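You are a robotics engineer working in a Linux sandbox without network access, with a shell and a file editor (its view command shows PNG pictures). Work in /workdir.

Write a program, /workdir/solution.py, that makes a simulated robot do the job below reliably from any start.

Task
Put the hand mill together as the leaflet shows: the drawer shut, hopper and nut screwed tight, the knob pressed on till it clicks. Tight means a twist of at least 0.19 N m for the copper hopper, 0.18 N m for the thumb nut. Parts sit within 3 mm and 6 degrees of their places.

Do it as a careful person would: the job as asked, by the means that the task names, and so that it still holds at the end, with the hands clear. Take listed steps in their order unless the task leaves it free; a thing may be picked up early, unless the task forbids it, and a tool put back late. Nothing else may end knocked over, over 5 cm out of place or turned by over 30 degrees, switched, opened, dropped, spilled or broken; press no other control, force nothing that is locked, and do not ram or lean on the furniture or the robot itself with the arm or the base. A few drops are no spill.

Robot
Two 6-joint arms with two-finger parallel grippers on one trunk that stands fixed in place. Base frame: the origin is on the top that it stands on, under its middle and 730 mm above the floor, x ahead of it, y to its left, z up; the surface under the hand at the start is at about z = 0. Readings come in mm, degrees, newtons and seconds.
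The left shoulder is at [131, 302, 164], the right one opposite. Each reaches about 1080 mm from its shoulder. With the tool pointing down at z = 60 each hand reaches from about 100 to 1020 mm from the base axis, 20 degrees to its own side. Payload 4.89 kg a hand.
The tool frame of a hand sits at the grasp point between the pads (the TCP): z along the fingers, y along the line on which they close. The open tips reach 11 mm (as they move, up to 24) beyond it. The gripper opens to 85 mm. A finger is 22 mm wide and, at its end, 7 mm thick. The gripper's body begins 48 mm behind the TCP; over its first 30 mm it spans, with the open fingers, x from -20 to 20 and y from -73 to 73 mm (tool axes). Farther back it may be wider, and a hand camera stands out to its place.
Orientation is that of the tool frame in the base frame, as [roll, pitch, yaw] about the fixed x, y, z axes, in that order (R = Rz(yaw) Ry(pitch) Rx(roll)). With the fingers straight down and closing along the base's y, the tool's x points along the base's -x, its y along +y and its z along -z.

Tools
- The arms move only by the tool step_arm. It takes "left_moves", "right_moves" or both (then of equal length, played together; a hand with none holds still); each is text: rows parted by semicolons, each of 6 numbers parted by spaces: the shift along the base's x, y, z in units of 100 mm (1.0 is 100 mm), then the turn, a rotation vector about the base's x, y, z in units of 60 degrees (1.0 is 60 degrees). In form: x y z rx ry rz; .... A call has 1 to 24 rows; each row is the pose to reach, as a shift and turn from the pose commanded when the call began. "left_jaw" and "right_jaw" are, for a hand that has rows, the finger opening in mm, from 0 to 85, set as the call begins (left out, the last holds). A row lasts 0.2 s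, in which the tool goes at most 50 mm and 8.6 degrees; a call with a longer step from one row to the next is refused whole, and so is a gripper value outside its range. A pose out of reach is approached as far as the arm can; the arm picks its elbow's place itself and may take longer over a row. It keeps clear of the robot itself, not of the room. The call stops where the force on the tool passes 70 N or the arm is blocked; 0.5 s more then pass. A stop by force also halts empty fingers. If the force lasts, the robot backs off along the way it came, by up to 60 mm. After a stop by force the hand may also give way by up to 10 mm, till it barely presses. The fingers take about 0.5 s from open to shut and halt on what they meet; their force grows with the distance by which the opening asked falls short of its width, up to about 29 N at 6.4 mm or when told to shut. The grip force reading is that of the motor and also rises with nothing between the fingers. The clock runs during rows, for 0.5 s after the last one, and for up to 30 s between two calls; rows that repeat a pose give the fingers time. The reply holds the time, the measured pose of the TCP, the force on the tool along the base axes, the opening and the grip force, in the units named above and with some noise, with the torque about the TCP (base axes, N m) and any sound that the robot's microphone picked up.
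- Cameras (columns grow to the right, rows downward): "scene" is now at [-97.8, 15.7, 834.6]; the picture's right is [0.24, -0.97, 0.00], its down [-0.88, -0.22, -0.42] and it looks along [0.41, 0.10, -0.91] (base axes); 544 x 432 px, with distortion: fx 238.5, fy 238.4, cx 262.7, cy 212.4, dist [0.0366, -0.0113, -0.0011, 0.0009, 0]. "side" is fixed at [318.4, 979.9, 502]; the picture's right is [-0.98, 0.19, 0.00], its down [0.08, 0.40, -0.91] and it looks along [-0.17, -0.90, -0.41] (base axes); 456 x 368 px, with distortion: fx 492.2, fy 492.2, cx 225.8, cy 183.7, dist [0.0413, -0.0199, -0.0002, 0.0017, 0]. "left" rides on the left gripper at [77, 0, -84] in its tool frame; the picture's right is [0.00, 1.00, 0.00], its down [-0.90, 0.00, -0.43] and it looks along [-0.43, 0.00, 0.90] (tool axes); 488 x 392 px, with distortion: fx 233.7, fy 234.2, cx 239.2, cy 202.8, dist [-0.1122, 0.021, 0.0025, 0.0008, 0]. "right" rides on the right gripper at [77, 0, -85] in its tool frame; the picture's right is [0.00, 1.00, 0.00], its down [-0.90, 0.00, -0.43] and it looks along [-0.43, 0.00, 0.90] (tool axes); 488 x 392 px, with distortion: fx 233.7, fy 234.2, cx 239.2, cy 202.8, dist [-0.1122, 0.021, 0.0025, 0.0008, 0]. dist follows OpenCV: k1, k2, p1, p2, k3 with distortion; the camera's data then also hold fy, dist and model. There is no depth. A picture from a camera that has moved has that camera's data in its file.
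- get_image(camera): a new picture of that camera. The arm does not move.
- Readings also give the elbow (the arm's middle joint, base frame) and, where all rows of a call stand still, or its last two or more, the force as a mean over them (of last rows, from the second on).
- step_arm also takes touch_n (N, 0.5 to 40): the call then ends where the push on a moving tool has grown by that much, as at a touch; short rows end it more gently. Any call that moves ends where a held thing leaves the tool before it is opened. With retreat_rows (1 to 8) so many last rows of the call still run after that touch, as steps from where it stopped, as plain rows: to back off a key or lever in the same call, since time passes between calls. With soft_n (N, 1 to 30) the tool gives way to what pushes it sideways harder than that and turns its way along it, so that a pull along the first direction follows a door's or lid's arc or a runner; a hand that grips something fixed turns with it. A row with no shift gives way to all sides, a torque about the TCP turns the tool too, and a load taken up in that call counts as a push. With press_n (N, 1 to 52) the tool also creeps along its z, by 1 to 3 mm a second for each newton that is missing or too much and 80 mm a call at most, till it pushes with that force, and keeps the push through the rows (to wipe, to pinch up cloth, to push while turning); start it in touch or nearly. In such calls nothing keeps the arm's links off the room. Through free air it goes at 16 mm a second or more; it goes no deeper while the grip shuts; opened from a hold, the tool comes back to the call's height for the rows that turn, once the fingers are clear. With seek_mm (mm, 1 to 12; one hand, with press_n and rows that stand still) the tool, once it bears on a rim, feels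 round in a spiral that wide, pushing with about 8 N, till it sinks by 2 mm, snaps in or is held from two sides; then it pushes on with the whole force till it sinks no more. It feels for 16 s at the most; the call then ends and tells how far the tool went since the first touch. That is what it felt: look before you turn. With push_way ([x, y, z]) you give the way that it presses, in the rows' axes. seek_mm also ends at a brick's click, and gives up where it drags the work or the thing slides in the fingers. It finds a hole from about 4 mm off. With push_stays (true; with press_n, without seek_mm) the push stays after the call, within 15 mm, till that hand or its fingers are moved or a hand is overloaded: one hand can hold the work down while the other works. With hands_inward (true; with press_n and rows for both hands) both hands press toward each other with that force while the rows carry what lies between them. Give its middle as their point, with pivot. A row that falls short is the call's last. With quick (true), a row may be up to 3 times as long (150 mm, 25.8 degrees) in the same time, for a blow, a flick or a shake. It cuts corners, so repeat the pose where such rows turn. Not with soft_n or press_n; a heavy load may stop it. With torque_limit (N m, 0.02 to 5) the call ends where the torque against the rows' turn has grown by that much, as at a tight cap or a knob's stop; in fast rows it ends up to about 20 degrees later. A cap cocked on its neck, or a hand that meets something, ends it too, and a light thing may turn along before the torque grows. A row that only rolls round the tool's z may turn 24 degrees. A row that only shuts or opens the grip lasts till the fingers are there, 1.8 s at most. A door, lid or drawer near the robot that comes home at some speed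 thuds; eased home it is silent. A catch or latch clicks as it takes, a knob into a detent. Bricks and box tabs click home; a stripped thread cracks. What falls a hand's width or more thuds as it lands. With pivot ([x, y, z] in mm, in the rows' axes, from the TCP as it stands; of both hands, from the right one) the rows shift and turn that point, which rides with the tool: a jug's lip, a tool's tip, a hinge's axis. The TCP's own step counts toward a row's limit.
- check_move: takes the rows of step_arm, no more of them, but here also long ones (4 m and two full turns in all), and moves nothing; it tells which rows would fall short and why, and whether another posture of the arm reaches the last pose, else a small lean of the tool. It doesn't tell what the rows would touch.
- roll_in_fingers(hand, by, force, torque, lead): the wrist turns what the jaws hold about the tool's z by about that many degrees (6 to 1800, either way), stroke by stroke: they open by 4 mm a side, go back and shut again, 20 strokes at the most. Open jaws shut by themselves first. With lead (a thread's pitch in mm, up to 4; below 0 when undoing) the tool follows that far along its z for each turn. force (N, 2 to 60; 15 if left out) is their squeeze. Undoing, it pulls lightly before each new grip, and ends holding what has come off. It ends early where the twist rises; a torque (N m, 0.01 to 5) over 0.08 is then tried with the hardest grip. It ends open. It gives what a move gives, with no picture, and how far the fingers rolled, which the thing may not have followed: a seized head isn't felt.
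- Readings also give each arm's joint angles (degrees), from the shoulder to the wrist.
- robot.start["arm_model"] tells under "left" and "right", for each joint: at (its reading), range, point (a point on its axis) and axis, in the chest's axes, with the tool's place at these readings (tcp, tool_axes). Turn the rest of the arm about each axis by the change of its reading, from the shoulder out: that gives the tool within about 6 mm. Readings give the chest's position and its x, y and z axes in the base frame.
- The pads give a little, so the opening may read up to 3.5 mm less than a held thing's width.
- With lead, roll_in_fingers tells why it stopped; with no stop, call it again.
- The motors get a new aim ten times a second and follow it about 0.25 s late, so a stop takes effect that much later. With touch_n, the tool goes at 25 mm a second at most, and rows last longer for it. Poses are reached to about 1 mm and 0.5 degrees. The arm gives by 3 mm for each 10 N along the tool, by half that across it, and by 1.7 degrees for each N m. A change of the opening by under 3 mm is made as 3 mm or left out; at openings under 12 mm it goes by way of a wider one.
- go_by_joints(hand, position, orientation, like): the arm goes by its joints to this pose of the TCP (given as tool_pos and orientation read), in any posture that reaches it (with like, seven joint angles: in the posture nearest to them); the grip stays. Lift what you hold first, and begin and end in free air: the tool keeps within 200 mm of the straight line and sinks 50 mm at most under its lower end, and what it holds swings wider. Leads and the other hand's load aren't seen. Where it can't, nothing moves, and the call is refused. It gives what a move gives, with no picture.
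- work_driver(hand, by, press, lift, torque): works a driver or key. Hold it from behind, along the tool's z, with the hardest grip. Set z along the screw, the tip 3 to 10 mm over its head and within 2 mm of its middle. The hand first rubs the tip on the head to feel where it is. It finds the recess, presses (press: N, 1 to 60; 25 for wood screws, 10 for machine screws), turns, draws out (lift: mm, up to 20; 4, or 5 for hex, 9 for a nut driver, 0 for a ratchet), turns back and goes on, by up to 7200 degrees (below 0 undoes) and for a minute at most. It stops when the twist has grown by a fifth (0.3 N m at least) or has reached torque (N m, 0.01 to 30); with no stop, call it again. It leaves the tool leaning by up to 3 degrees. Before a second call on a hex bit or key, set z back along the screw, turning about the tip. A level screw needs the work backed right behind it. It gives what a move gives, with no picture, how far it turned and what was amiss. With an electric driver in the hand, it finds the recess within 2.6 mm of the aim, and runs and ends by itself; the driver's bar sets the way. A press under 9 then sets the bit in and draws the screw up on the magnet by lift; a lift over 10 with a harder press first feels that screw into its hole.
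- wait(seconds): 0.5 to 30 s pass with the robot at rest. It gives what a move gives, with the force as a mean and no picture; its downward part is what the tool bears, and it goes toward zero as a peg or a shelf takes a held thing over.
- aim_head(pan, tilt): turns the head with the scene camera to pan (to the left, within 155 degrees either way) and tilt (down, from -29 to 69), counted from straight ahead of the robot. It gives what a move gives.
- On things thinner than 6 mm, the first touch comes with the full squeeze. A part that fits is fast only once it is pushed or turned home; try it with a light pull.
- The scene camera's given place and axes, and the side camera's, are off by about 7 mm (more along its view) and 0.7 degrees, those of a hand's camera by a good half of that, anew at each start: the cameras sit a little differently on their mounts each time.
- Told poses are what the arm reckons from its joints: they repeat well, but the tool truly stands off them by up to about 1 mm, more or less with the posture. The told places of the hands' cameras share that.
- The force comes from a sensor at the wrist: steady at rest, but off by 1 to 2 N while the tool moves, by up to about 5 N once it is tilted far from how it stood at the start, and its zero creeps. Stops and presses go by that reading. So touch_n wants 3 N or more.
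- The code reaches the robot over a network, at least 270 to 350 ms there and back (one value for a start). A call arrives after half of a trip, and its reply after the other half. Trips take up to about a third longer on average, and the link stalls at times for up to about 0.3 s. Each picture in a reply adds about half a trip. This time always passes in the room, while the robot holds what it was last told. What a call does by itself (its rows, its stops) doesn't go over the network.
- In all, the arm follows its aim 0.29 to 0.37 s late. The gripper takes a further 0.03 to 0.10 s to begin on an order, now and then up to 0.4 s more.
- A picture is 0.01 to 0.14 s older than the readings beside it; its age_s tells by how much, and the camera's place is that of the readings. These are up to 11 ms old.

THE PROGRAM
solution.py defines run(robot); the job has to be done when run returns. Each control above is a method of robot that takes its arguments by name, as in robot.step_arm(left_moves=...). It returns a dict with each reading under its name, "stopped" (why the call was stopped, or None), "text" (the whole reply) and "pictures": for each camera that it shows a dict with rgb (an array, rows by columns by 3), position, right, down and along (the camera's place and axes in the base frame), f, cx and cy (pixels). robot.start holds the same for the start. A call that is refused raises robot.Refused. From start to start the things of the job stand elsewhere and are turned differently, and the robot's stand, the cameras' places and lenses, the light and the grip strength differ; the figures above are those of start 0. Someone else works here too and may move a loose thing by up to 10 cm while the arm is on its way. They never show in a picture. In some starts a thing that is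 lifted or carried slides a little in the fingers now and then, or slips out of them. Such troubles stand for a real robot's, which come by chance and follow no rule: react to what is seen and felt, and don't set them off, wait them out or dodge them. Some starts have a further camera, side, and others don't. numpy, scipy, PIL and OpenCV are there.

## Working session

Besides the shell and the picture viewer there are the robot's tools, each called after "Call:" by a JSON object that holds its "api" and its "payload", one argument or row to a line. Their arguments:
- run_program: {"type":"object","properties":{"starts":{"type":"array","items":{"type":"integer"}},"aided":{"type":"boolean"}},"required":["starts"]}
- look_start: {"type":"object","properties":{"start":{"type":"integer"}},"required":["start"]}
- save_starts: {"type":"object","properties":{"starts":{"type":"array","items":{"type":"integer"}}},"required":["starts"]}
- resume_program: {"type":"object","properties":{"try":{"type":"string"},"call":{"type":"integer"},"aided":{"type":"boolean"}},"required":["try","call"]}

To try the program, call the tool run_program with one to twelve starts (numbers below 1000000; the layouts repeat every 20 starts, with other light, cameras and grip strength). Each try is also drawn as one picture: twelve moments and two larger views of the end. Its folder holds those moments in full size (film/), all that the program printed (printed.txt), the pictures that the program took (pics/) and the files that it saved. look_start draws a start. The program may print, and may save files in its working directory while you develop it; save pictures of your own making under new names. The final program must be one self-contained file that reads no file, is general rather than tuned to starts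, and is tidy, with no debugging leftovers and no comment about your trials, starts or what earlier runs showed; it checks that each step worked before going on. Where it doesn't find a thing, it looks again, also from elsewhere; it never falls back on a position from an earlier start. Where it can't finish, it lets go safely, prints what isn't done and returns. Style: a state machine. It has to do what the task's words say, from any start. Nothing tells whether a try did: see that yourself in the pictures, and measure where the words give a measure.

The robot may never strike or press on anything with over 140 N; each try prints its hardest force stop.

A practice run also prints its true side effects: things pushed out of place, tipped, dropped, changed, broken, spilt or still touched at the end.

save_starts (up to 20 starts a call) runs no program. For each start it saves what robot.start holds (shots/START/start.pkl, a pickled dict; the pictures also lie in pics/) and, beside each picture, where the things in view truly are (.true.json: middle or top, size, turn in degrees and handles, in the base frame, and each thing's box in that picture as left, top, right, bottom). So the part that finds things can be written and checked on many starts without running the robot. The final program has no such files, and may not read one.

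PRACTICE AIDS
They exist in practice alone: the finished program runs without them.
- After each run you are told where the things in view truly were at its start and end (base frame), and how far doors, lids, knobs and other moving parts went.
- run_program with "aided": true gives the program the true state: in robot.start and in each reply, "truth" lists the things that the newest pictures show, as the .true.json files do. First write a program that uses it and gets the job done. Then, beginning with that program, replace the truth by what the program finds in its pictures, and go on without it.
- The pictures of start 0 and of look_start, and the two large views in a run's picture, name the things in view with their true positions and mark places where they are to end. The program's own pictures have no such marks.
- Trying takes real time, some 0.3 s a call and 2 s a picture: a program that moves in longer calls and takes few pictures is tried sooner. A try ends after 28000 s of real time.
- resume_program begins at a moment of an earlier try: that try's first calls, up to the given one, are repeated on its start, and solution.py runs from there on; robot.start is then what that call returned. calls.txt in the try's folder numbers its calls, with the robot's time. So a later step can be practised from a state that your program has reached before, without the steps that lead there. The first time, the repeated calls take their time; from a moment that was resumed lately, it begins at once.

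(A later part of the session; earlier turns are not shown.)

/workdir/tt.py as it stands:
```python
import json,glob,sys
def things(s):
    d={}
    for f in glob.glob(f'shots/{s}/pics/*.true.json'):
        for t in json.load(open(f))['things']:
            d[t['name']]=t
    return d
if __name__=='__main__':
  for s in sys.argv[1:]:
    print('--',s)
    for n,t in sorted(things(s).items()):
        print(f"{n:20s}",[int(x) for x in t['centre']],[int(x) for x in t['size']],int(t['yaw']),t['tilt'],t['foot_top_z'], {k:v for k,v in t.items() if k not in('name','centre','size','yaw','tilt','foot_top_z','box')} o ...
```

```bash
cd /workdir; cat src/10_geometry* src/15* src/20_shapes* 
```

```text
import contextlib
import copy
import enum
import functools
import itertools
from dataclasses import dataclass

import cv2
import numpy as np
from scipy import ndimage
from scipy.spatial.transform import Rotation

# ======================================================================================
# Geometry. Lengths are in mm, angles in degrees, poses are 4 x 4 matrices.
# ======================================================================================

X, Y, Z = np.eye(3)


def unit(v):
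    v = np.asarray(v, float)
    return v / np.maximum(np.linalg.norm(v, axis=-1, keepdims=True), 1e-12)


def norm(v):
    return float(np.linalg.norm(v))


def shift(x, y=None, z=None):
    """A pure translation, from a vector or from three numbers."""
    T = np.eye(4)
    T[:3, 3] = x if y is None else (x, y, z)
    return T


def turn(vector):
    """A pure rotation, from a rotation vector."""
    T = np.eye(4)
    T[:3, :3] = cv2.Rodrigues(np.radians(np.asarray(vector, float)))[0]
    return T


def turn_about(point, vector):
    return shift(point) @ turn(vector) @ shift(-np.asarray(point, float))


def turn_vector(T):
    return np.degrees(Rotation.from_matrix(T[:3, :3]).as_rotvec())


def frame(origin, z, x):
    """The pose with this z axis whose x axis lies nearest to x."""
    z = unit(z)
    y = np.cross(z, x)
    y = unit(y if norm(y) > 1e-6 else np.cross(z, np.roll(z, 1) + 0.1))
    T = shift(origin)
    T[:3, :3] = np.column_stack([np.cross(y, z), y, z])
    return T


def inverse(T):
    return np.linalg.inv(T)


def carry(T, points):
    return np.asarray(points, float) @ T[:3, :3].T + T[:3, 3]


def place_of(T):
    return T[:3, 3].copy()


def heading(degrees):
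    return np.array([np.cos(np.radians(degrees)), np.sin(np.radians(degrees)), 0.0])


def bearing(v):
    return float(np.degrees(np.arctan2(v[1], v[0])))


def angle_between(a, b):
    return float(np.degrees(np.arccos(np.clip(unit(a) @ unit(b), -1, 1))))


def wrapped(angle, period=360.0):
    return (angle + period / 2) % period - period / 2


def blend(A, B, share):
    """The pose that lies this share of the way from A to B."""
    T = turn(turn_vector(B @ inverse(A)) * share) @ A
    T[:3, 3] = A[:3, 3] + (B[:3, 3] - A[:3, 3]) * share
    return T


def apart(A, B, point=np.zeros(3)):
    """How far two poses of a thing differ: at one of its points, and in angle."""
    return norm(carry(A, point) - carry(B, point)), norm(turn_vector(A @ inverse(B)))
# Materials, as (warmth, lightness, hue). Warmth is (red - blue) / (red + blue); hue tells where green lies between them.
BRASS, COPPER, RED = (0.64, 0.5, 0.68), (0.57, 0.3, 0.32), (0.54, 0.3, 0.08)
WALNUT, BEECH, BRISTLE = (0.42, 0.3, 0.37), (0.38, 0.5, 0.53), (0.2, 0.12, 0.4)
BLACK, CERAMIC, STEEL = (0.0, 0.08, 0.5), (0.03, 0.8, 0.5), (0.02, 0.45, 0.5)
PAPER, BLUE, BACKDROP = (0.02, 0.85, 0.5), (-0.08, 0.55, 0.3), (0.02, 0.5, 0.5)
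# ======================================================================================
# Solids. Each gives its edges as seen from an eye, meets rays and tells distances.
# ======================================================================================

class Solid:
    """Base of the primitives: `at` is its pose in the model, `stuff` its material."""

    def __init__(self, stuff, at):
        self.stuff = stuff
        self.at = np.eye(4) if at is None else at
        self.back = inverse(self.at)

    def moved(self, T):
        other = copy.copy(self)
        Solid.__init__(other, self.stuff, T @ self.at)
        return other

    def edges(self, eye, spacing):
        """Points, tangents, outward directions and 'is an outline' of the edges facing the eye."""
        eye = carry(self.back, eye)
        points, tangents, first, second = self.creases(spacing)
        sight = unit(eye - points)
        a, b = (sight * first).sum(1), (sight * second).sum(1)
        outline, sharp = np.minimum(a, b) < 0.02, (first * second).sum(1) < 0.8
        keep = (np.maximum(a, b) > 0.02) & (outline | sharp)
        found = [(points[keep], tangents[keep], unit(first + second)[keep], outline[keep])]
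        points, tangents, outward, outline = map(np.concatenate, zip(*found, *self.limbs(eye, spacing)))
        R = self.at[:3, :3]
        return carry(self.at, points), tangents @ R.T, outward @ R.T, outline

    def limbs(self, eye, spacing):
        return []

    def depth(self, eye, rays):
        """How far each ray goes before it meets the solid; infinite where it misses."""
        with np.errstate(divide='ignore', invalid='ignore'):
            return self.own_depth(carry(self.back, eye), rays @ self.at[:3, :3])

    def gap(self, points):
        """Distance of points from the surface, negative inside."""
        return self.own_gap(carry(self.back, points))


class Box(Solid):
    def __init__(self, stuff, xs, ys, zs, at=None):
        super().__init__(stuff, at)
        self.low, self.high = np.array([xs, ys, zs], float).T
        self.cache = {}

    def creases(self, spacing):
        if spacing not in self.cache:
            rows, ends, axes = [], (self.low, self.high), np.eye(3)
            for k, i, j in itertools.product(range(3), (0, 1), (0, 1)):
                a, b = (k + 1) % 3, (k + 2) % 3
                length = self.high[k] - self.low[k]
                n = max(1, round(length / spacing))
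                start = axes[a] * ends[i][a] + axes[b] * ends[j][b] + axes[k] * self.low[k]
                points = start + np.outer((np.arange(n) + 0.5) / n * length, axes[k])
                rows.append([points] + [np.tile(v, (n, 1)) for v in
                                        (axes[k], axes[a] * (2 * i - 1), axes[b] * (2 * j - 1))])
            self.cache[spacing] = [np.concatenate(column) for column in zip(*rows)]
        return self.cache[spacing]

    def own_depth(self, eye, rays):
        a, b = (self.low - eye) / rays, (self.high - eye) / rays
        enter, leave = np.minimum(a, b).max(1), np.maximum(a, b).min(1)
        return np.where((enter <= leave) & (enter > 0), enter, np.inf)

    def own_gap(self, points):
        out = np.maximum(self.low - points, points - self.high)
        return np.linalg.norm(np.maximum(out, 0), axis=-1) + np.minimum(out.max(-1), 0)


class Lathe(Solid):
    """A solid of revolution about z. Its closed profile of (r, z) runs anticlockwise."""

    def __init__(self, stuff, profile, at=None):
        super().__init__(stuff, at)
        self.a = np.array(profile, float)
        self.d = np.roll(self.a, -1, 0) - self.a
        self.normal = unit(self.d[:, ::-1] * (1, -1))
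        self.real = (self.a[:, 0] > 0) | (self.d[:, 0] != 0)
        self.cache = {}

    def creases(self, spacing):
        if spacing not in self.cache:
            rows = []
            for (r, z), after, before in zip(self.a, self.normal, np.roll(self.normal, 1, 0)):
                if r > 0:
                    n = max(8, round(2 * np.pi * r / spacing))
                    phi = (np.arange(n) + 0.5) * 2 * np.pi / n
                    out = np.column_stack([np.cos(phi), np.sin(phi), np.zeros(n)])
                    rows.append([out * r + Z * z, np.cross(Z, out),
                                 out * before[0] + Z * before[1], out * after[0] + Z * after[1]])
            self.cache[spacing] = [np.concatenate(column) for column in zip(*rows)]
        return self.cache[spacing]

    def limbs(self, eye, spacing):
        reach, phi, found = np.hypot(eye[0], eye[1]) + 1e-9, bearing(eye), []
        for (r, z), (dr, dz), (nr, nz) in zip(self.a, self.d, self.normal):
            cosine = (r * nr - (eye[2] - z) * nz) / (reach * nr) if nr > 0.01 else 1
            if abs(cosine) < 1:
                n = max(1, round(np.hypot(dr, dz) / spacing))
                s = (np.arange(n)[:, None] + 0.5) / n
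                for side in (-1, 1):
                    out = heading(phi + side * np.degrees(np.arccos(cosine)))
                    found.append((out * (r + s * dr) + Z * (z + s * dz), np.tile(unit(out * dr + Z * dz), (n, 1)),
                                  np.tile(out * nr + Z * nz, (n, 1)), np.ones(n, bool)))
        return found

    def own_depth(self, eye, rays):
        (r, z), (dr, dz) = self.a[self.real].T, self.d[self.real].T
        flat, up = dz == 0, rays[:, 2:]
        aa, ab, bb = (rays[:, :2] ** 2).sum(1)[:, None], rays[:, :2] @ eye[:2, None], eye[:2] @ eye[:2]
        t = (z[flat] - eye[2]) / up
        s = (np.sqrt(aa * t * t + 2 * ab * t + bb) - r[flat]) / dr[flat]
        hits = [np.where((s >= 0) & (s <= 1) & (t > 0), t, np.inf)]
        r, z, dr, dz = r[~flat], z[~flat], dr[~flat], dz[~flat]
        c, m = r + dr / dz * (eye[2] - z), dr / dz * up
        A, B = aa - m * m, ab - c * m
        root = np.sqrt(B * B - A * (bb - c * c))
        for t in ((-B - root) / A, (-B + root) / A):
            s = (eye[2] + t * up - z) / dz
            hits.append(np.where((s >= 0) & (s <= 1) & (t > 0), t, np.inf))
        return np.hstack(hits).min(1)

    def own_gap(self, points):
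        a, d = self.a[self.real], self.d[self.real]
        r, z = np.hypot(points[..., :1], points[..., 1:2]) - a[:, 0], points[..., 2:] - a[:, 1]
        s = np.clip((r * d[:, 0] + z * d[:, 1]) / (d ** 2).sum(1), 0, 1)
        distance = np.hypot(r - s * d[:, 0], z - s * d[:, 1]).min(-1)
        crossed = ((z < 0) != (z < d[:, 1])) & ((r * d[:, 1] - z * d[:, 0]) * d[:, 1] < 0)
        return np.where(crossed.sum(-1) % 2 == 1, -distance, distance)


def rod(stuff, radius, z0, z1, at=None):
    return Lathe(stuff, [(0, z0), (radius, z0), (radius, z1), (0, z1)], at)


def tube(stuff, inner, outer, z0, z1, at=None):
    return Lathe(stuff, [(inner, z0), (outer, z0), (outer, z1), (inner, z1)], at)


class Model:
    """A rigid thing made of solids."""

    def __init__(self, *solids):
        self.solids = solids
        self.stuffs = np.array([s.stuff for s in solids] + [BACKDROP])
        creases = [carry(s.at, s.creases(3)[0]) for s in solids]
        self.main_stuff = max(zip(map(len, creases), (s.stuff for s in solids)))[1]
        self.hull = np.concatenate(creases)
        self.low, self.high = self.hull.min(0), self.hull.max(0)
        self.middle = (self.low + self.high) / 2
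        self.radius = np.linalg.norm(self.hull - self.middle, axis=1).max()

    def gap_within(self, points, reach):
        """Like gap, but only exact up to `reach`, which makes it quick."""
        gaps = np.maximum(self.low - points, points - self.high).max(-1)
        near = gaps < reach
        if near.any():
            gaps[near] = self.gap(points[near])
        return gaps

    def cast(self, eye, rays):
        """Depth of each ray, and the number of the solid that it meets (-1 for none)."""
        depths = np.array([s.depth(eye, rays) for s in self.solids])
        nearest = depths.min(0)
        return nearest, np.where(np.isfinite(nearest), depths.argmin(0), -1)

    def gap(self, points):
        return np.min([s.gap(points) for s in self.solids], axis=0)

    def contour(self, eye, spacing):
        """Visible edge points with tangents, outward directions, weights and both sides' stuffs."""
        points, tangents, outward, outline = map(np.concatenate, zip(*(s.edges(eye, spacing) for s in self.solids)))
        sight = points - eye
        distance = np.linalg.norm(sight, axis=1)
        across = unit(np.cross(sight, tangents))
        across *= np.where((across * outward).sum(1) < 0, -1, 1)[:, None]
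        (inner, own), (outer, behind) = (self.cast(eye, unit(sight + side * 0.25 * across)) for side in (-1, 1))
        seen = (own >= 0) & (inner > distance - np.where(outline, 15, 3.5)) & (outer > distance - 1.5)
        step = outer > inner + 2.5
        inside, outside = self.stuffs[own], self.stuffs[behind]
        unlike = (inside != outside).any(1)
        kept = seen & np.where(outline, step | unlike, ~step & (unlike | (self.gap(points + 0.3 * outward) > 0.1)))
        weight = np.where(unlike, 1.0, np.where(outline, 0.5, 0.2))
        return [a[kept] for a in (points, tangents, across, weight, inside, outside)]


def joined(*placed):
    """One model from (model, pose) pairs."""
    return Model(*(solid.moved(T) for model, T in placed for solid in model.solids))


def distance(a, A, b, B, reach=15.0):
    """The least distance between two placed models, up to `reach`."""
    if norm(carry(A, a.middle) - carry(B, b.middle)) > a.radius + b.radius + reach:
        return reach
    T = inverse(B) @ A
    return min(b.gap_within(carry(T, a.hull), reach).min(), a.gap_within(carry(inverse(T), b.hull), reach).min(), reach)
```

```bash
cd /workdir; cat src/30_robot*; cat dev/why.py; cat dev/dry.py; cat dev/st.py; cat go; cat dev/build.py
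```

```text
# ======================================================================================
# The robot's own shape: grippers, arms and the head's pole.
# ======================================================================================

CAMERA = frame((76.8, 0, -84.7), (-0.4302, 0, 0.9027), Y)   # a hand's camera in its tool frame, as designed
PAD_LENGTH = 37.5
PAD_SIDES = Model(*(Box(PAPER, (10.95, 11), ys, (-26.5, 7.7)) for ys in ((-49.3, -44), (44, 49.3))))   # when open


def fingertip(gap):
    """How far the fingertips reach beyond the TCP at this opening."""
    return np.sqrt(57.5 ** 2 - (gap / 2 - 5.5) ** 2) - 33.5


def link(a, b, half_width, half_depth):
    """A bar of the finger linkage between two (y, z) points."""
    a, b = np.r_[0, a], np.r_[0, b]
    return Box(BLACK, (-half_width, half_width), (-half_depth, half_depth),
               (-half_depth, norm(b - a) + half_depth), frame(a, b - a, X))


@functools.lru_cache(64)
def gripper(gap):
    """The hand with its camera, in the tool frame, at an opening of whole mm."""
    tip, half = fingertip(gap), gap / 2
    swing = np.arcsin((half - 5.5) / 57.5)
    knuckle = np.array([30.6, -83.5]) + 31.7 * np.array([np.cos(0.58 - swing), np.sin(0.58 - swing)])
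    solids = [rod(BLACK, 38, -142, -94), Box(BLACK, (-20, 20), (-42, 42), (-96, -70)),
              Box(BLACK, (-20, 20), (-22, 22), (-70, -52)), Box(BLACK, (66, 98), (-14, 14), (-110, -78)),
              Box(BLACK, (30, 70), (-8, 8), (-124, -96)), Box(BLACK, (-56, -26), (-22, 22), (-118, -78))]
    for side in (-1, 1):
        flip = np.array([side, 1])
        inner, outer = (half + 7.5, tip - 44.5) * flip, (half + 25.5, tip - 51) * flip
        solids += [Box(BLACK, (-11, 11), sorted((side * half, side * (half + 7.5))), (tip - PAD_LENGTH, tip)),
                   link((13.2, -77.5) * flip, inner, 19.5, 6), link(knuckle * flip, outer, 14, 6),
                   link((30.6, -83.5) * flip, knuckle * flip, 14, 6),
                   link((half + 11, tip - 38) * flip, outer, 13.5, 5),
                   link((half + 8.5, tip - 8) * flip, (half + 11.5, tip - 38) * flip, 8.5, 3.5)]
    return Model(*solids)


POLE = Model(rod(BLACK, 47, 0, 42), Box(BLACK, (-45, 45), (-30, 30), (42, 80)), Box(BLACK, (-90, 80), (-25, 25), (80, 112)),
             Box(BLACK, (-20, 20), (-16, 16), (108, 760)), Box(BLACK, (-190, -30), (-34, 34), (150, 760)),
             Box(BLACK, (-170, 40), (-90, 90), (760, 900)))

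HAND_BALLS = np.array([(0, 0, -120, 42), (0, 0, -80, 44), (84, 0, -95, 26), (52, 0, -112, 24), (-48, 0, -91, 30)]
                      + [(0, side * y, z, r) for side in (-1, 1) for y, z, r in
                         ((52, -82, 24), (52, -48, 28), (20, -45, 26), (44, -18, 19), (44, 6, 17),
                          (16, -14, 19), (16, 12, 17))], float)


class Balls:
    """A row of balls that can stand in a camera's sight, like a Model."""

    def __init__(self, middles, radii):
        self.middles, self.radii = middles, radii
        self.middle = middles.mean(0)
        self.radius = (np.linalg.norm(middles - self.middle, axis=1) + radii).max()

    def cast(self, eye, rays):
        ahead = rays @ (self.middles - eye).T
        inside = self.radii ** 2 - ((self.middles - eye) ** 2).sum(1) + ahead ** 2
        depths = np.where((inside > 0) & (ahead > 0), ahead - np.sqrt(abs(inside)), np.inf)
        return depths.min(1), depths.argmin(1)


class Linkage:
    """One arm's kinematics. Postures are its six joint angles; the left arm mirrors the right."""

    # The links as rows of balls: first and last point of the skeleton, radius and number of balls.
    LINKS = [(0, 1, 72, 2), (2, 3, 60, 3), (3, 4, 52, 9), (4, 5, 57, 3), (5, 6, 42, 9), (6, 7, 42, 4),
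             (7, 8, 42, 3), (8, 9, 42, 3)]

    def __init__(self, description, chest, side):
        self.side = side
        points = carry(chest, description['point'])[[0, 1, 3, 4, 5, 6]]
        self.base, self.limits = points[0], np.array(description['range'])[[0, 1, 3, 4, 5, 6]]
        across = unit(points[1] - points[0])
        steps = np.diff(points, axis=0)
        self.offsets = steps[:4] @ across
        self.upper, self.fore = np.linalg.norm(steps[1:3] - np.outer(self.offsets[1:3], across), axis=1)
        self.wrist = norm(steps[4]) / np.sqrt(2)
        self.hand = self.wrist + norm(carry(chest, description['tcp']) - points[5])
        self.owner = np.repeat(np.arange(len(self.LINKS) + 1), [n for *_, n in self.LINKS] + [len(HAND_BALLS)])
        self.radii = np.r_[np.array([r for _, _, r, _ in self.LINKS])[self.owner[:-len(HAND_BALLS)]], HAND_BALLS[:, 3]]

    def skeleton(self, postures):
        """For each posture the points along the arm and the tool's pose."""
        pan, lift, elbow, pitch, bend, roll = np.radians(np.atleast_2d(postures)).T[:, :, None]
        ahead = X * np.cos(pan) + Y * np.sin(pan) * self.side
        left = np.cross(Z, ahead)
        across = left * self.side
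        upper, fore, wrist = (ahead * np.sin(a) + Z * np.cos(a)
                              for a in (lift, lift + elbow, lift + elbow - pitch + np.pi / 2))
        z = across * np.cos(bend) + np.cross(left, wrist) * np.sin(bend)
        x = -wrist * np.cos(roll) - np.cross(z, wrist) * np.sin(roll) * self.side
        start = self.base + 0 * ahead
        steps = [across * self.offsets[0], upper * self.upper, across * self.offsets[1], fore * self.fore,
                 across * self.offsets[3], wrist * self.wrist, z * self.wrist]
        points = np.stack([start * (1, 1, 0) + 20 * Z, start - 60 * Z] + list(itertools.accumulate([start] + steps)), 1)
        poses = np.tile(np.eye(4), (len(z), 1, 1))
        poses[:, :3] = np.stack([x, np.cross(z, x), z, points[:, -2] + z * self.hand], 2)
        return points, poses

    def poses(self, postures):
        return self.skeleton(postures)[1]

    def balls(self, postures):
        """For each posture the middles of the balls that cover the arm, and the tool's pose."""
        points, poses = self.skeleton(postures)
        rows = [points[:, a, None] + np.linspace(0, 1, n)[:, None] * (points[:, b] - points[:, a])[:, None]
                for a, b, _, n in self.LINKS]
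        return np.concatenate(rows + [carry_all(poses, HAND_BALLS[:, :3])], 1), poses

    def posture(self, T):
        """The elbow-up posture for a tool pose; None where there is none away from limits and singularities."""
        x, z = T[:3, 0], T[:3, 2]
        centre, offset = place_of(T) - z * self.hand - self.base, self.offsets.sum()
        if norm(centre[:2]) < offset + 40:
            return None
        pan = bearing(centre) - self.side * np.degrees(np.arcsin(offset / norm(centre[:2])))
        ahead, left = heading(pan), heading(pan + 90)
        wrist = unit(np.cross(z, left))
        u, v = (centre - wrist * self.wrist) @ ahead, (centre - wrist * self.wrist) @ Z
        cosine = (u * u + v * v - self.upper ** 2 - self.fore ** 2) / (2 * self.upper * self.fore)
        if not -1 < cosine < 0.96 or abs(z @ left) > 0.93:
            return None
        elbow = np.arccos(cosine)
        lift = np.arctan2(u, v) - np.arctan2(self.fore * np.sin(elbow), self.upper + self.fore * cosine)
        q = np.degrees([np.radians(pan * self.side), lift, elbow, lift + elbow + np.arctan2(wrist[2], wrist @ ahead),
                        np.arccos(z @ left * self.side), np.arctan2(np.cross(x, wrist) @ z, -x @ wrist) * self.side])
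        return q if ((q > self.limits[:, 0] + 3) & (q < self.limits[:, 1] - 3)).all() else None

    def own_room(self, balls):
        """By how much the arm's far links stay outside the margins of its near ones, for each posture."""
        hand, wrist, near = self.owner == 8, (self.owner >= 5) & (self.owner < 8), self.owner <= 2
        return np.min([ball_gap(balls[:, a], self.radii[a], balls[:, b], self.radii[b]) - margin
                       for a, b, margin in ((hand, near, 26), (wrist, near, 50), (hand, self.owner == 4, 20))], axis=0)


def carry_all(poses, points):
    return points @ poses[:, :3, :3].transpose(0, 2, 1) + poses[:, None, :3, 3]


def ball_gap(a, a_radii, b, b_radii):
    """The least distance between two sets of balls, for each posture."""
    squares = (a * a).sum(-1)[..., None] + (b * b).sum(-1)[..., None, :] - 2 * a @ np.swapaxes(b, -1, -2)
    return (np.sqrt(np.maximum(squares, 0)) - a_radii[:, None] - b_radii).min((-1, -2))
from dry import *
from st import *
import collections
def why(job,name,step=15):
    rig,b,pl=job.rig,job.bench,job.planner; part=PARTS[name]; P=b.pose(name); pl.near={name}
    print(name,place_of(P),'tilt %.0f'%angle_between(P[:3,2],Z))
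    for arm in rig.arms:
        C=collections.Counter(); best=[]
        for g in grips(part)[::2]:
            for spin in range(0,360 if part.round else 1,step):
                T=P@turn(Z*spin)@g.pose
                if slant_cost(T,1) is None: continue
                q=arm.linkage.posture(T)
                if q is None: C['noik']+=1; continue
                H=gripper(round(g.width+14))
                if carry(T,H.hull)[:,2].min()<1.2: C['table']+=1; continue
                bad=[n for n in rig.things if not pl.fits(H,T,1.2,2.5,among=[n])]
                if bad: C['hand:'+bad[0]]+=1; continue
                room=rig.arm_room(arm,q,rig.other(arm).waiting,False)[0]
                if room<0:
                    own=arm.linkage.own_room(arm.linkage.balls(q)[0])[0]
                    C['own' if own<0 else 'room']+=1; best.append((round(room),round(own),lean(T))); continue
                t=pl.taking(arm,Load(part,inverse(g.pose)),P@turn(Z*spin),2.5)
                C['ok' if t else 'wayout']+=1
        print(' ',arm.name,dict(C),sorted(best)[::-1][:4])
Grip.width=property(lambda g: W)
if __name__=='__main__':
    W=26; why(state('41/13',301),'nut')
    why(scene('start27'),'nut')
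    W=32; why(scene('start14'),'collar')
    W=22; why(scene('start14'),'crank'); why(state('41/0',354),'crank')
from fake import *
SC={}
for f in sorted(glob.glob('/workdir/dev/scenes*.pkl')): SC.update(pickle.load(open(f,'rb')))
def scene(s):
    job=Job(Fake(9)); rig,b=job.rig,job.bench; d=SC[s]
    for a in rig.arms: put(a,a.home)
    rig.things.update(board=(BOARD,d['board']),stand=(STAND,d['stand']))
    for k,T in enumerate(d['leaflets']): rig.things[f'leaflet {k}']=(EASEL,T)
    x,y,_=place_of(d['board']); rig.bounds[:,1],rig.bounds[1,0]=(y-640,y+690),x+365
    b.map_ground()
    for n,p in PARTS.items(): b.note(p,d[n])
    return job
def lean(T): return round(angle_between(T[:3,2],-Z)*(1 if T[2,0]>0 else -1))
def dry(s):
    job=scene(s); rig,b,pl,h=job.rig,job.bench,job.planner,job.hands; row=[]
    def begin(plan,gap,*parts):
        st=plan(None); row.append('[%s]'%(st and st.arm.name[0])); raise Hitch('x')
    h.begin=begin
    def attempt(f,*a):
        try: f(*a)
        except Hitch: pass
    for n,p in PARTS.items():
        t0=time.time(); fav=pl.direction_to_hold() if n=='crank' else None
        if n=='crank': row.append('dir %s'%(fav and round(wrapped(fav+bearing(b.pose('stand')[:3,0])))))
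        for k in range(5):
            tk=pl.next_move(p,fav)
            if tk is None: row.append(n+' FAILED'); b.note(p,b.seat(p),seated=True); break
            q=tk.load.part; b.forget(q)
            goal,clear=pl.placing(tk.arm,tk.load,tk.aside or pl.seat_goals(q,fav))
            b.note(q,goal.path[0] if tk.aside else b.seat(q,goal.spin),seated=not tk.aside)
            row.append('%s%s %s %d>%d'%(q.name[:3],'(aside)' if tk.aside else '',tk.arm.name[0],lean(tk.pose),lean(goal.path[0]@inverse(tk.load.hold))))
            if not tk.aside: break
        if n=='drawer': b.note(p,b.entry(p)[0],seated=True); attempt(h.push_drawer,8); b.note(p,b.seat(p),seated=True)
        if n=='hopper': attempt(h.screw,p,16,2,.26)
        if n=='nut':
            attempt(h.tighten_nut,.25); attempt(h.turn_crank,0); b.note(PARTS['crank'],b.seat(PARTS['crank']),seated=True)
        if n=='knob': attempt(h.press_knob)
        if time.time()-t0>6: row[-1]+=' t%.0f'%(time.time()-t0)
    print(s,'|'.join(row),flush=True)
if __name__=='__main__':
    t0=time.time(); print({n:len(grips(p)) for n,p in PARTS.items()},'t%.0f'%(time.time()-t0))
    for s in sys.argv[1:] or SC: dry(s)
# offline access to pickled states:  from st import *; job=state(run,n)
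from fake import *
exec(compile(open('/workdir/dev/spy.py').read(),'spy','exec'))
def folder(run): return glob.glob(f"/workdir/runs/{run:03d}_*")[0] if isinstance(run,int) else "/workdir/runs/0"+run.replace("/","_start")
def state(run,n):
    global SPY
    SPY=Spy(Fake(9)); job=load_state(f'{folder(run)}/state_{n}.pkl'); SPY.robot.own=job.rig; return job
def view(job,run,n): return load_view(job,folder(run),n)
print=_print
#!/bin/bash
# go [RUN N [stop-expr]] : build with the spy, optionally resuming a saved state
cd /workdir; : > /tmp/res.py
if [ -n "$1" ] && [ "$1" != - ]; then echo "RESUME='$(ls -d /workdir/runs/$(printf %03d $1)_*)/state_$2.pkl'" > /tmp/res.py; cat /tmp/res.py; fi
if [ -n "$3" ]; then echo "STOP=lambda job: $3" >> /tmp/res.py; fi
python3 dev/build.py dev/spy.py /tmp/res.py
# build.py [extra files]: src/*.py (+ extras) -> solution.py
import glob,sys
parts=[open(f).read().strip('\n') for f in sorted(glob.glob('/workdir/src/*.py'))+sys.argv[1:]]
open('/workdir/solution.py','w').write('\n\n\n'.join(parts)+'\n')
```

```bash
cd /workdir; ls runs/041_start0 | head -30; ls runs/041_start0/film; cd dev; export OMP_NUM_THREADS=1 OPENBLAS_NUM_THREADS=1; time python3 why.py
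```

```text
calls.txt
film
film.png
load_146.pkl
load_180.pkl
load_247.pkl
load_285.pkl
load_340.pkl
load_80.pkl
log.txt
pics
printed.txt
solution.py
state_0.pkl
state_105.pkl
state_116.pkl
state_123.pkl
state_131.pkl
state_160.pkl
state_166.pkl
state_194.pkl
state_202.pkl
state_235.pkl
state_259.pkl
state_270.pkl
state_297.pkl
state_306.pkl
state_328.pkl
state_354.pkl
state_361.pkl
00_0s.png
01_38s.png
02_67s.png
03_147s.png
04_206s.png
05_289s.png
06_360s.png
07_502s.png
08_741s.png
09_967s.png
10_1079s.png
11_1224s.png
nut [ 155.95 -372.1    -0.  ] tilt 0
  left {'table': 411, 'noik': 144, 'hand:board': 33, 'room': 34, 'hand:brush': 2} [(-36, 106, 10), (-36, 93, -10), (-37, 93, -10), (-41, 111, -10)]
  right {'noik': 489, 'table': 135} []
nut [ 116.14 -243.21   11.96] tilt 0
  left {'table': 41, 'noik': 52, 'hand:board': 422, 'room': 101, 'hand:brush': 4, 'own': 4} [(-58, 96, -10), (-58, 17, -50), (-60, 110, -10), (-60, 109, 10)]
  right {'noik': 383, 'table': 14, 'hand:board': 212, 'own': 13, 'hand:brush': 2} [(-14, -3, -10), (-21, 0, -10), (-21, -21, 10), (-21, -21, -10)]
collar [ 269.21 -361.09    9.72] tilt 45
  left {'table': 118, 'hand:board': 36, 'noik': 114} []
  right {'table': 139, 'noik': 101, 'hand:board': 20, 'own': 8} [(-8, -8, 65), (-13, -13, -45), (-16, -16, -35), (-18, -18, -25)]
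crank [ 395.84 -158.4    -0.  ] tilt 0
  left {'table': 42, 'hand:board': 5, 'noik': 4} []
  right {'table': 46, 'hand:board': 5} []
crank [446.4  196.79   0.05] tilt 0
  left {'table': 46, 'hand:board': 5} []
  right {'noik': 8, 'table': 38, 'hand:board': 5} []
real	0m4.065s
user	0m3.916s
sys	0m0.122s
```

View /workdir/runs/041_start0/film.png

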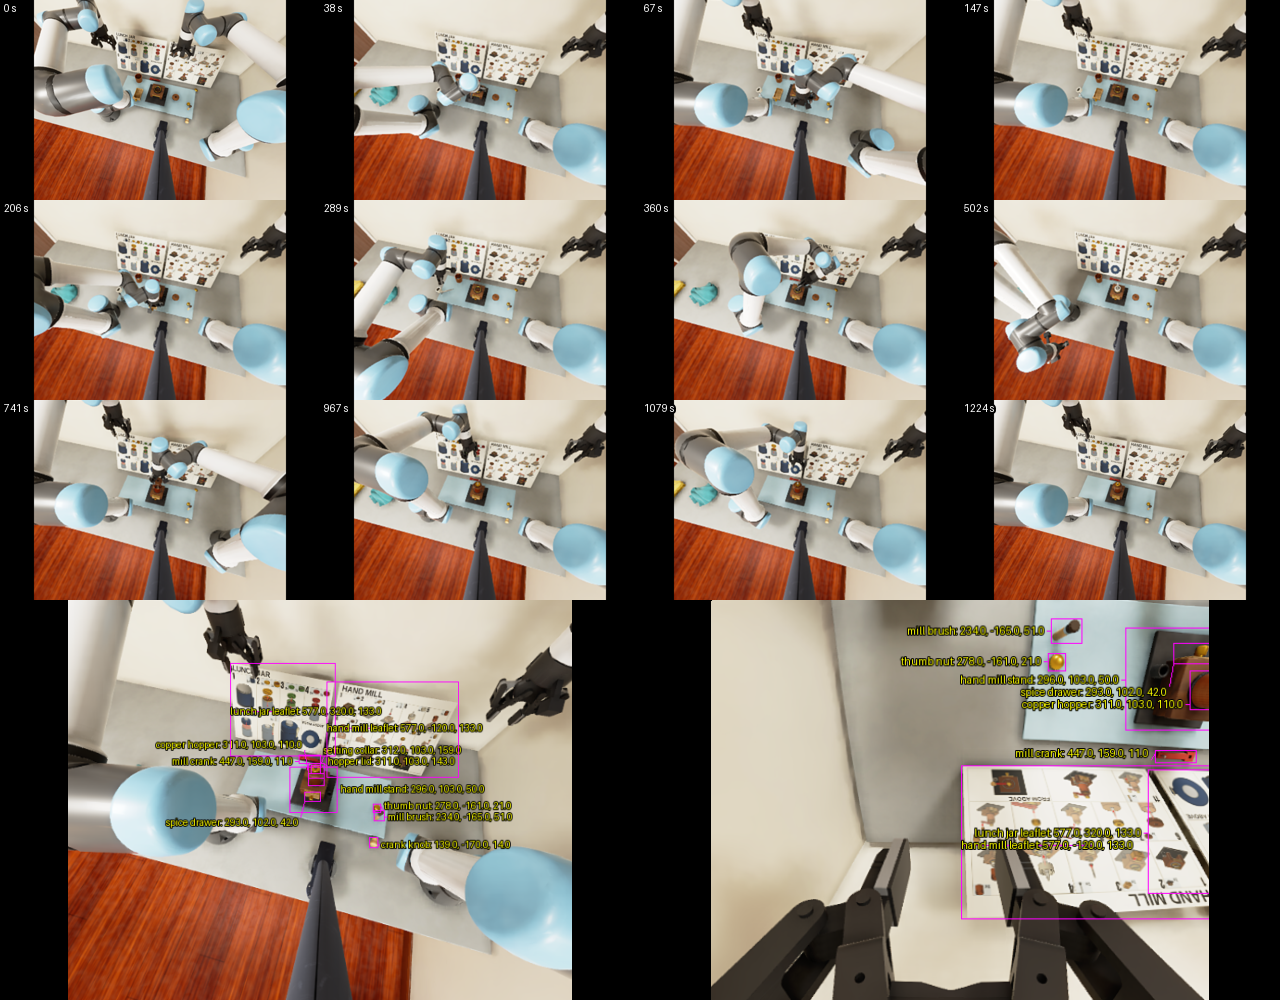

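```bash
cd /workdir; python3 tt.py 0 7 13 14 | cut -c1-200
```

```text
-- 0
blue board           [297, 102, 6] [620, 260, 12] -91 0 [0.0, 12.0] 
cone spindle         [197, 369, 67] [32, 32, 110] -167 0 [12.0, 122.0] 
copper hopper        [400, 292, 42] [58, 58, 60] 33 0 [12.0, 72.0] 
crank knob           [139, -170, 14] [28, 28, 32] -102 81 [-8.0, 35.0] 
grinding ring        [258, 422, 21] [45, 45, 24] 0 27 [0.0, 42.0] 
hand mill leaflet    [577, -120, 133] [420, 193, 265] -90 0 [0.0, 265.0] 
hand mill stand      [297, 102, 50] [160, 170, 76] -91 0 [12.0, 88.0] 
hopper lid           [309, -52, 21] [58, 58, 18] 80 0 [12.0, 30.0] 
lunch jar leaflet    [577, 320, 133] [420, 193, 265] -90 0 [0.0, 265.0] 
mill brush           [234, -165, 51] [19, 19, 77] -91 0 [12.0, 89.0] 
mill crank           [447, 159, 11] [98, 22, 21] -90 0 [0.0, 21.0] 
setting collar       [426, -210, 13] [32, 32, 10] -171 37 [-4.0, 31.0] 
spice drawer         [250, 253, 30] [62, 116, 35] -91 0 [12.0, 47.0] 
thumb nut            [278, -161, 21] [26, 26, 17] 9 0 [12.0, 29.0] 
-- 7
cone spindle         [170, 350, 67] [32, 32, 110] 54 0 [12.0, 122.0] 
copper hopper        [337, 234, 42] [58, 58, 60] -97 0 [12.0, 72.0] 
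crank knob           [131, 62, 28] [28, 28, 32] 24 0 [12.0, 44.0] 
grinding ring        [271, 309, 24] [45, 45, 24] -8 0 [12.0, 36.0] 
hand mill leaflet    [514, -189, 133] [420, 193, 265] -86 0 [0.0, 265.0] 
hand mill stand      [250, 53, 50] [160, 170, 76] -91 0 [12.0, 88.0] 
hopper lid           [315, -104, 21] [58, 58, 18] -167 0 [12.0, 30.0] 
lunch jar leaflet    [527, 270, 133] [420, 193, 265] -90 0 [0.0, 265.0] 
mill brush           [185, -213, 51] [19, 19, 77] -91 0 [12.0, 89.0] 
mill crank           [241, -120, 23] [98, 22, 21] -91 0 [12.0, 33.0] 
setting collar       [111, -128, 14] [32, 32, 10] 62 42 [-4.0, 33.0] 
spice drawer         [219, 221, 30] [62, 116, 35] 86 0 [12.0, 47.0] 
thumb nut            [115, -242, 21] [26, 26, 17] 139 0 [12.0, 29.0] 
-- 13
cone spindle         [418, 337, 10] [32, 32, 110] 11 97 [-19.0, 38.0] 
copper hopper        [400, 113, 42] [58, 58, 60] -5 0 [12.0, 72.0] 
crank knob           [422, -352, 28] [28, 28, 32] -154 0 [12.0, 44.0] 
grinding ring        [323, 230, 24] [45, 45, 24] 140 0 [12.0, 36.0] 
hand mill leaflet    [581, -312, 133] [420, 193, 265] -91 0 [0.0, 265.0] 
hand mill stand      [300, -50, 50] [160, 170, 76] -90 0 [12.0, 88.0] 
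hopper lid           [376, -225, 21] [58, 58, 18] -65 0 [12.0, 30.0] 
lunch jar leaflet    [577, 170, 133] [420, 193, 265] -90 0 [0.0, 265.0] 
mill brush           [240, -318, 51] [19, 19, 77] -90 0 [12.0, 89.0] 
mill crank           [416, -106, 23] [98, 22, 21] -96 0 [12.0, 33.0] 
setting collar       [299, -309, 17] [32, 32, 10] 59 0 [12.0, 22.0] 
spice drawer         [252, 100, 30] [62, 116, 35] -90 0 [12.0, 47.0] 
thumb nut            [156, -372, 9] [26, 26, 17] -140 0 [0.0, 17.0] 
-- 14
blue board           [250, -50, 6] [620, 260, 12] -90 0 [0.0, 12.0] 
cone spindle         [44, -67, 10] [32, 32, 110] 88 97 [-16.0, 35.0] 
copper hopper        [316, 103, 42] [58, 58, 60] -180 0 [12.0, 72.0] 
crank knob           [379, -310, 28] [28, 28, 32] 37 0 [12.0, 44.0] 
grinding ring        [326, 186, 24] [45, 45, 24] -45 0 [12.0, 36.0] 
hand mill leaflet    [522, -296, 133] [420, 193, 265] -92 0 [0.0, 265.0] 
hand mill stand      [250, -50, 50] [160, 170, 76] -90 0 [12.0, 88.0] 
hopper lid           [262, -264, 21] [58, 58, 18] -4 0 [12.0, 30.0] 
lunch jar leaflet    [527, 170, 133] [420, 193, 265] -90 0 [0.0, 265.0] 
mill brush           [190, -318, 51] [19, 19, 77] -90 0 [12.0, 89.0] 
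mill crank           [397, -197, 11] [98, 22, 21] -88 0 [0.0, 21.0] 
setting collar       [268, -365, 14] [32, 32, 10] -167 44 [-3.0, 32.0] 
spice drawer         [200, 123, 30] [62, 116, 35] 126 0 [12.0, 47.0] 
thumb nut            [111, -180, 15] [26, 26, 17] 29 42 [-3.0, 33.0] 
```

```bash
cd /workdir
ls dev; grep -l check_move dev/* *.py runs/*/solution.py 2>/dev/null; grep -n "band\|\.holds\|\.yaws\|\.rests\|\.round" src/4*.py dev/spy.py; cat dev/ed.py; cat dev/spy.py
```

```text
aid.py
ba.py
base.py
build.py
c1.pkl
c2.pkl
const9.py
data.py
dry.py
ed.py
exp.py
fake.py
feat.pkl
geo.py
lg.sh
load.py
log.txt
m9.pkl
m9_1.6.pkl
m9_1.pkl
mont.py
o1
o2
scenes1.pkl
scenes2.pkl
sf.py
shapefit.py
spy.py
st.py
store.pkl
store_old.pkl
t1.py
t10.py
t11.py
t12.py
t13.py
t14.py
t15.py
t16.py
t17.py
t18.py
t19.py
t1b.py
t2.py
t20.py
t21.py
t22.py
t23.py
t24.py
t25.py
t26.py
t27.py
t3.py
t30.py
t31.py
t32.py
t33.py
t4.py
t5.py
t6.py
t7.py
t8.py
t9.py
timing.py
why.py
x1.py
dev/base.py
dev/x1.py
runs/013_start9/solution.py
runs/014_start9/solution.py
runs/015_start9/solution.py
runs/016_start9/solution.py
runs/028_start9/solution.py
runs/029_start9/solution.py
runs/036_start9/solution.py
src/40_vision.py:103:        spacing = float(np.sqrt(2) ** np.round(2 * np.log2(max(2.2 * pixel, model.radius / fineness))))
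src/45_search.py:83:        spin = turn(Z * (bearing(up) - 180) * part.round)
src/45_search.py:84:        flat = min((carry(spin, turn(rest)[2, :3]) for rest in part.rests), key=lambda v: angle_between(v, up))
src/45_search.py:137:    count = 1 if part.round and norm(rest) % 180 == 0 else round(min(part.model.radius * 0.7, 36))
src/45_search.py:143:    return part.rests + (Y * 40,) * part.round
src/45_search.py:245:        tries = [(place, part.rests[:1]) for place in self.spots(part, top - 6, 4)] if top > 100 else []
src/45_search.py:246:        rests = ways_to_lie(part) if thorough else part.rests[:1]
dev/spy.py:29:def _r(v,d=1): return np.round(np.array(v,float),d).tolist()
def sub(f,a,b):
    f='/workdir/'+f; s=open(f).read(); assert s.count(a)==1,(f,a,s.count(a)); open(f,'w').write(s.replace(a,b))
# ---- development wrapper (not part of the final program) ----
import pickle as _pk, time as _tm, traceback as _tb, os as _os
NAMES={'drawer':'spice drawer','spindle':'cone spindle','ring':'grinding ring','hopper':'copper hopper','lid':'hopper lid','collar':'setting collar','crank':'mill crank','nut':'thumb nut','knob':'crank knob','brush':'mill brush','stand':'hand mill stand'}
_G=globals()
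_print=print
def print(*a):
    with open('log.txt','a') as f: _print(*a,file=f)
    if str(a[0]).startswith(('Hitch','Not done','Traceback','END','The ')): _print(str(a[0])[-400:])
class Spy:
    def __init__(s,robot):
        s.robot,s.Refused,s.start=robot,robot.Refused,robot.start; s.n=0; s.t=0; s.truth={}; s.views=0; s.saved=set(); s.take(robot.start); s.dir=_os.getcwd()
    def take(s,o):
        s.t=o.get('time_s',s.t)
        for t in o.get('truth') or []: s.truth[t['name']]=dict(t,n=s.n)
    def __getattr__(s,name):
        f=getattr(s.robot,name)
        def g(**k):
            s.n+=1; o=f(**k); s.take(o)
            extra=[l for l in o['text'].splitlines() if l.startswith('heard') or 'left the tool' in l or 'reach' in l]
            if name=='roll_in_fingers' or 'seek_mm' in k: extra=[l for l in o['text'].splitlines() if not l.startswith(('left_','right_','time','chest','head'))]
            for h in ('left','right'):
                if k.get(h+'_jaw')==0: extra.append('gap %s grip %s'%(o[h+'_finger_gap'],o[h+'_grip_force']))
            if o['stopped'] or extra:
                h=k.get('hand') or ('left' if 'left_moves' in k else 'right')
                print(f"      #{s.n} {name} {h} {({a:b for a,b in k.items() if 'moves' not in a and a!='hand'})} at {o[h+'_tool_pos']} F {o[h+'_force']}: {str(o['stopped'])[:70]} | {' / '.join(extra)[:300]}")
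            return o
        return g
SPY=None
def _r(v,d=1): return np.round(np.array(v,float),d).tolist()
def terr(name,T,model=None):
    t=SPY and SPY.truth.get(NAMES.get(name))
    if not t: return ''
    model=model or (STAND if name=='stand' else PARTS[name].model)
    s=f" err {_r(carry(T,model.middle)-t['centre'])} tilt {angle_between(T[:3,2],Z):.0f}/{t.get('tilt',0)}"
    if name in('stand','drawer','crank'): s+=f" yaw {wrapped(bearing(T[:3,0])-t['yaw']):.1f}"
    return s+(f" (old {SPY.n-t['n']})" if SPY.n!=t['n'] else '')
class _P(_pk.Pickler):
    def persistent_id(s,o):
        if o is SPY: return ('r',)
        if isinstance(o,Part): return ('p',o.name)
        if isinstance(o,State): return ('s',o.name)
        if isinstance(o,View):
            if o.key not in SPY.saved and o.key[0]==SPY.dir:
                SPY.saved.add(o.key); _P(open(f'view_{o.key[1]}.pkl','wb')).dump((o.picture,o.arm,o.screens))
            return ('v',o.key)
        if isinstance(o,Model) and hasattr(o,'gapw'): return ('h',o.gapw)
        if isinstance(o,(type,Model)):
            for k,v in _G.items():
                if v is o: return ('g',k)
class _U(_pk.Unpickler):
    def persistent_load(s,p):
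        if p[0]=='r': return SPY
        if p[0]=='p': return PARTS[p[1]]
        if p[0]=='s': return State[p[1]]
        if p[0]=='h': return gripper(p[1])
        if p[0]=='g': return _G[p[1]]
        if p[1] not in _VIEWS:
            picture,arm,screens=_U(open(f'{p[1][0]}/view_{p[1][1]}.pkl','rb')).load()
            v=_VIEWS[p[1]]=View(picture,screens[0 if arm=='left' else 2][1],None,screens); v.key,v.arm,v.picture=p[1],arm,picture
        return _VIEWS[p[1]]
_VIEWS={}
def load_state(path):
    job=_U(open(path,'rb')).load()
    for v in _VIEWS.values(): v.mount=job.rig.arms[v.arm=='right'].mount
    return job
def load_view(job,folder,n):
    v=_U(open('/dev/null','rb')).persistent_load(('v',(folder,n))); v.mount=job.rig.arms[v.arm=='right'].mount; return v
_gripper=gripper
def gripper(gap):
    m=_gripper(gap); m.gapw=gap; return m
def wrap(cls,name,after=None,before=None):
    f=getattr(cls,name)
    def g(s,*a,**k):
        if before: before(s,*a,**k)
        r=f(s,*a,**k)
        if after: after(r,s,*a,**k)
        return r
    setattr(cls,name,g)
def _looked(v,arm):
    p=arm.rig.reply['pictures'][arm.name]; v.picture={k:p[k] for k in p}; v.arm=arm.name; v.key=(SPY.dir,SPY.n); _P(open('/dev/null','wb')).dump(v)
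_judged=judged; LAST=[]
def judged(model,T,views,*a,**k):
    r=_judged(model,T,views,*a,**k); LAST.append(r.score); return r
def sc():
    s=' sc '+' '.join('%.2f'%v for v in LAST[-3:]); LAST.clear(); return s
def _lean(T): return round(angle_between(T[:3,2],-Z)*(1 if T[2,0]>0 else -1))
def install():
    wrap(Arm,'look',_looked)
    wrap(Bench,'note',lambda r,s,part,T,views=(),seated=False: print(f"    #{SPY.n} note {part.name} {_r(carry(T,part.model.middle))}{' seated off %.1f'%s.off_seat(part)[0] if seated else ''}{terr(part.name,T) if views else ''}{sc() if views else ''}"))
    wrap(Bench,'refit',lambda r,s,part,v: print(f"    #{SPY.n} refit {part.name} {r}{terr(part.name,s.pose(part.name)) if r else ''}{sc()}"))
    wrap(Bench,'refit_load',lambda r,s,arm,v: print(f"    #{SPY.n} load {arm.load.part.name} moved {_r(apart(arm.load.hold,s._h,arm.load.part.model.middle))}{terr(arm.load.part.name,arm.pose@arm.load.hold)}{sc()}"),lambda s,arm,v: setattr(s,'_h',arm.load.hold))
    wrap(Bench,'refit_load',None,lambda s,arm,v: _P(open(f'load_{SPY.n}.pkl','wb')).dump((arm.load,arm.pose,arm.gap,SPY.truth.get(NAMES[arm.load.part.name]))))
    wrap(Bench,'refit_mill',lambda r,s,arm,v: print(f"    #{SPY.n} mill {arm.name} {r} {_r(place_of(s.pose('stand'))[:2])} {bearing(s.pose('stand')[:3,0]):.1f}{terr('stand',s.pose('stand'))}{sc()}"))
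    wrap(Bench,'calibrate',lambda r,s,arm,v: print(f"    #{SPY.n} calib {arm.name} {_r(place_of(arm.mount))} {_r(turn_vector(arm.mount))}{terr('stand',s.pose('stand'))}{sc()}"))
    wrap(Bench,'find_board_and_stand',lambda r,s: print(f"    #{SPY.n} board {_r(place_of(s.pose('board')))}{terr('stand',s.pose('stand'))}",_r(LAST,2)))
    wrap(Bench,'find_leaflets',lambda r,s,v: print(f"    leaflets",[k for k in s.rig.things if 'leaf' in k],_r(LAST[-6:],2)))
    wrap(Bench,'sight_in_mill',lambda r,s,part,v: r or print(f"    #{SPY.n} NOT in mill {part.name}{sc()}"))
    wrap(Search,'find',lambda r,s,parts: print('    search',{p.name:round(float(x.score),2) for p,x in r.items()}))
    wrap(Planner,'next_move',lambda r,s,*a: print('    plan',r and (r.load.part.name,r.arm.name,'lean',_lean(r.pose),'open',r.opening,'aside' if r.aside else '')))
    wrap(Hands,'bring',lambda r,s,arm,g: print('    bring spin',r.spin,'lean',_lean(arm.pose),'gap',arm.gap))
    wrap(Hands,'feel',lambda r,s,*a,**k: print(f'    #{SPY.n} feel short {r:.1f}'))
    wrap(Hands,'take',lambda r,s,t: print(f'    #{SPY.n} take {r} gap {t.arm.gap}'))
    for st in State:
        if st not in (State.END,):
            def before(s,st=st):
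                if st is State.CHOOSE: _P(open(f'state_{SPY.n}.pkl','wb')).dump(s)
                else: print(f"[{st.name} {s.steps[0][1] if s.steps else ''}] #{SPY.n} t {SPY.t:.0f} cpu {_tm.process_time():.0f}")
                if STOP(s): raise SystemExit
            wrap(Job,st.name.lower(),None,before)
RESUME=None
STOP=lambda job: False
def run(robot):
    global SPY
    SPY=Spy(robot); install()
    if RESUME:
        job=load_state(RESUME); job.rig.readings.update(robot.start); SPY.n=int(RESUME.split('_')[-1][:-4]); job.tries=0
    else: job=Job(SPY)
    try: job.run()
    except SystemExit: pass
    except Exception: print(_tb.format_exc()); _P(open(f'state_crash.pkl','wb')).dump(job)
    print(f'END #{SPY.n} t {SPY.t:.0f} cpu {_tm.process_time():.0f}')
```

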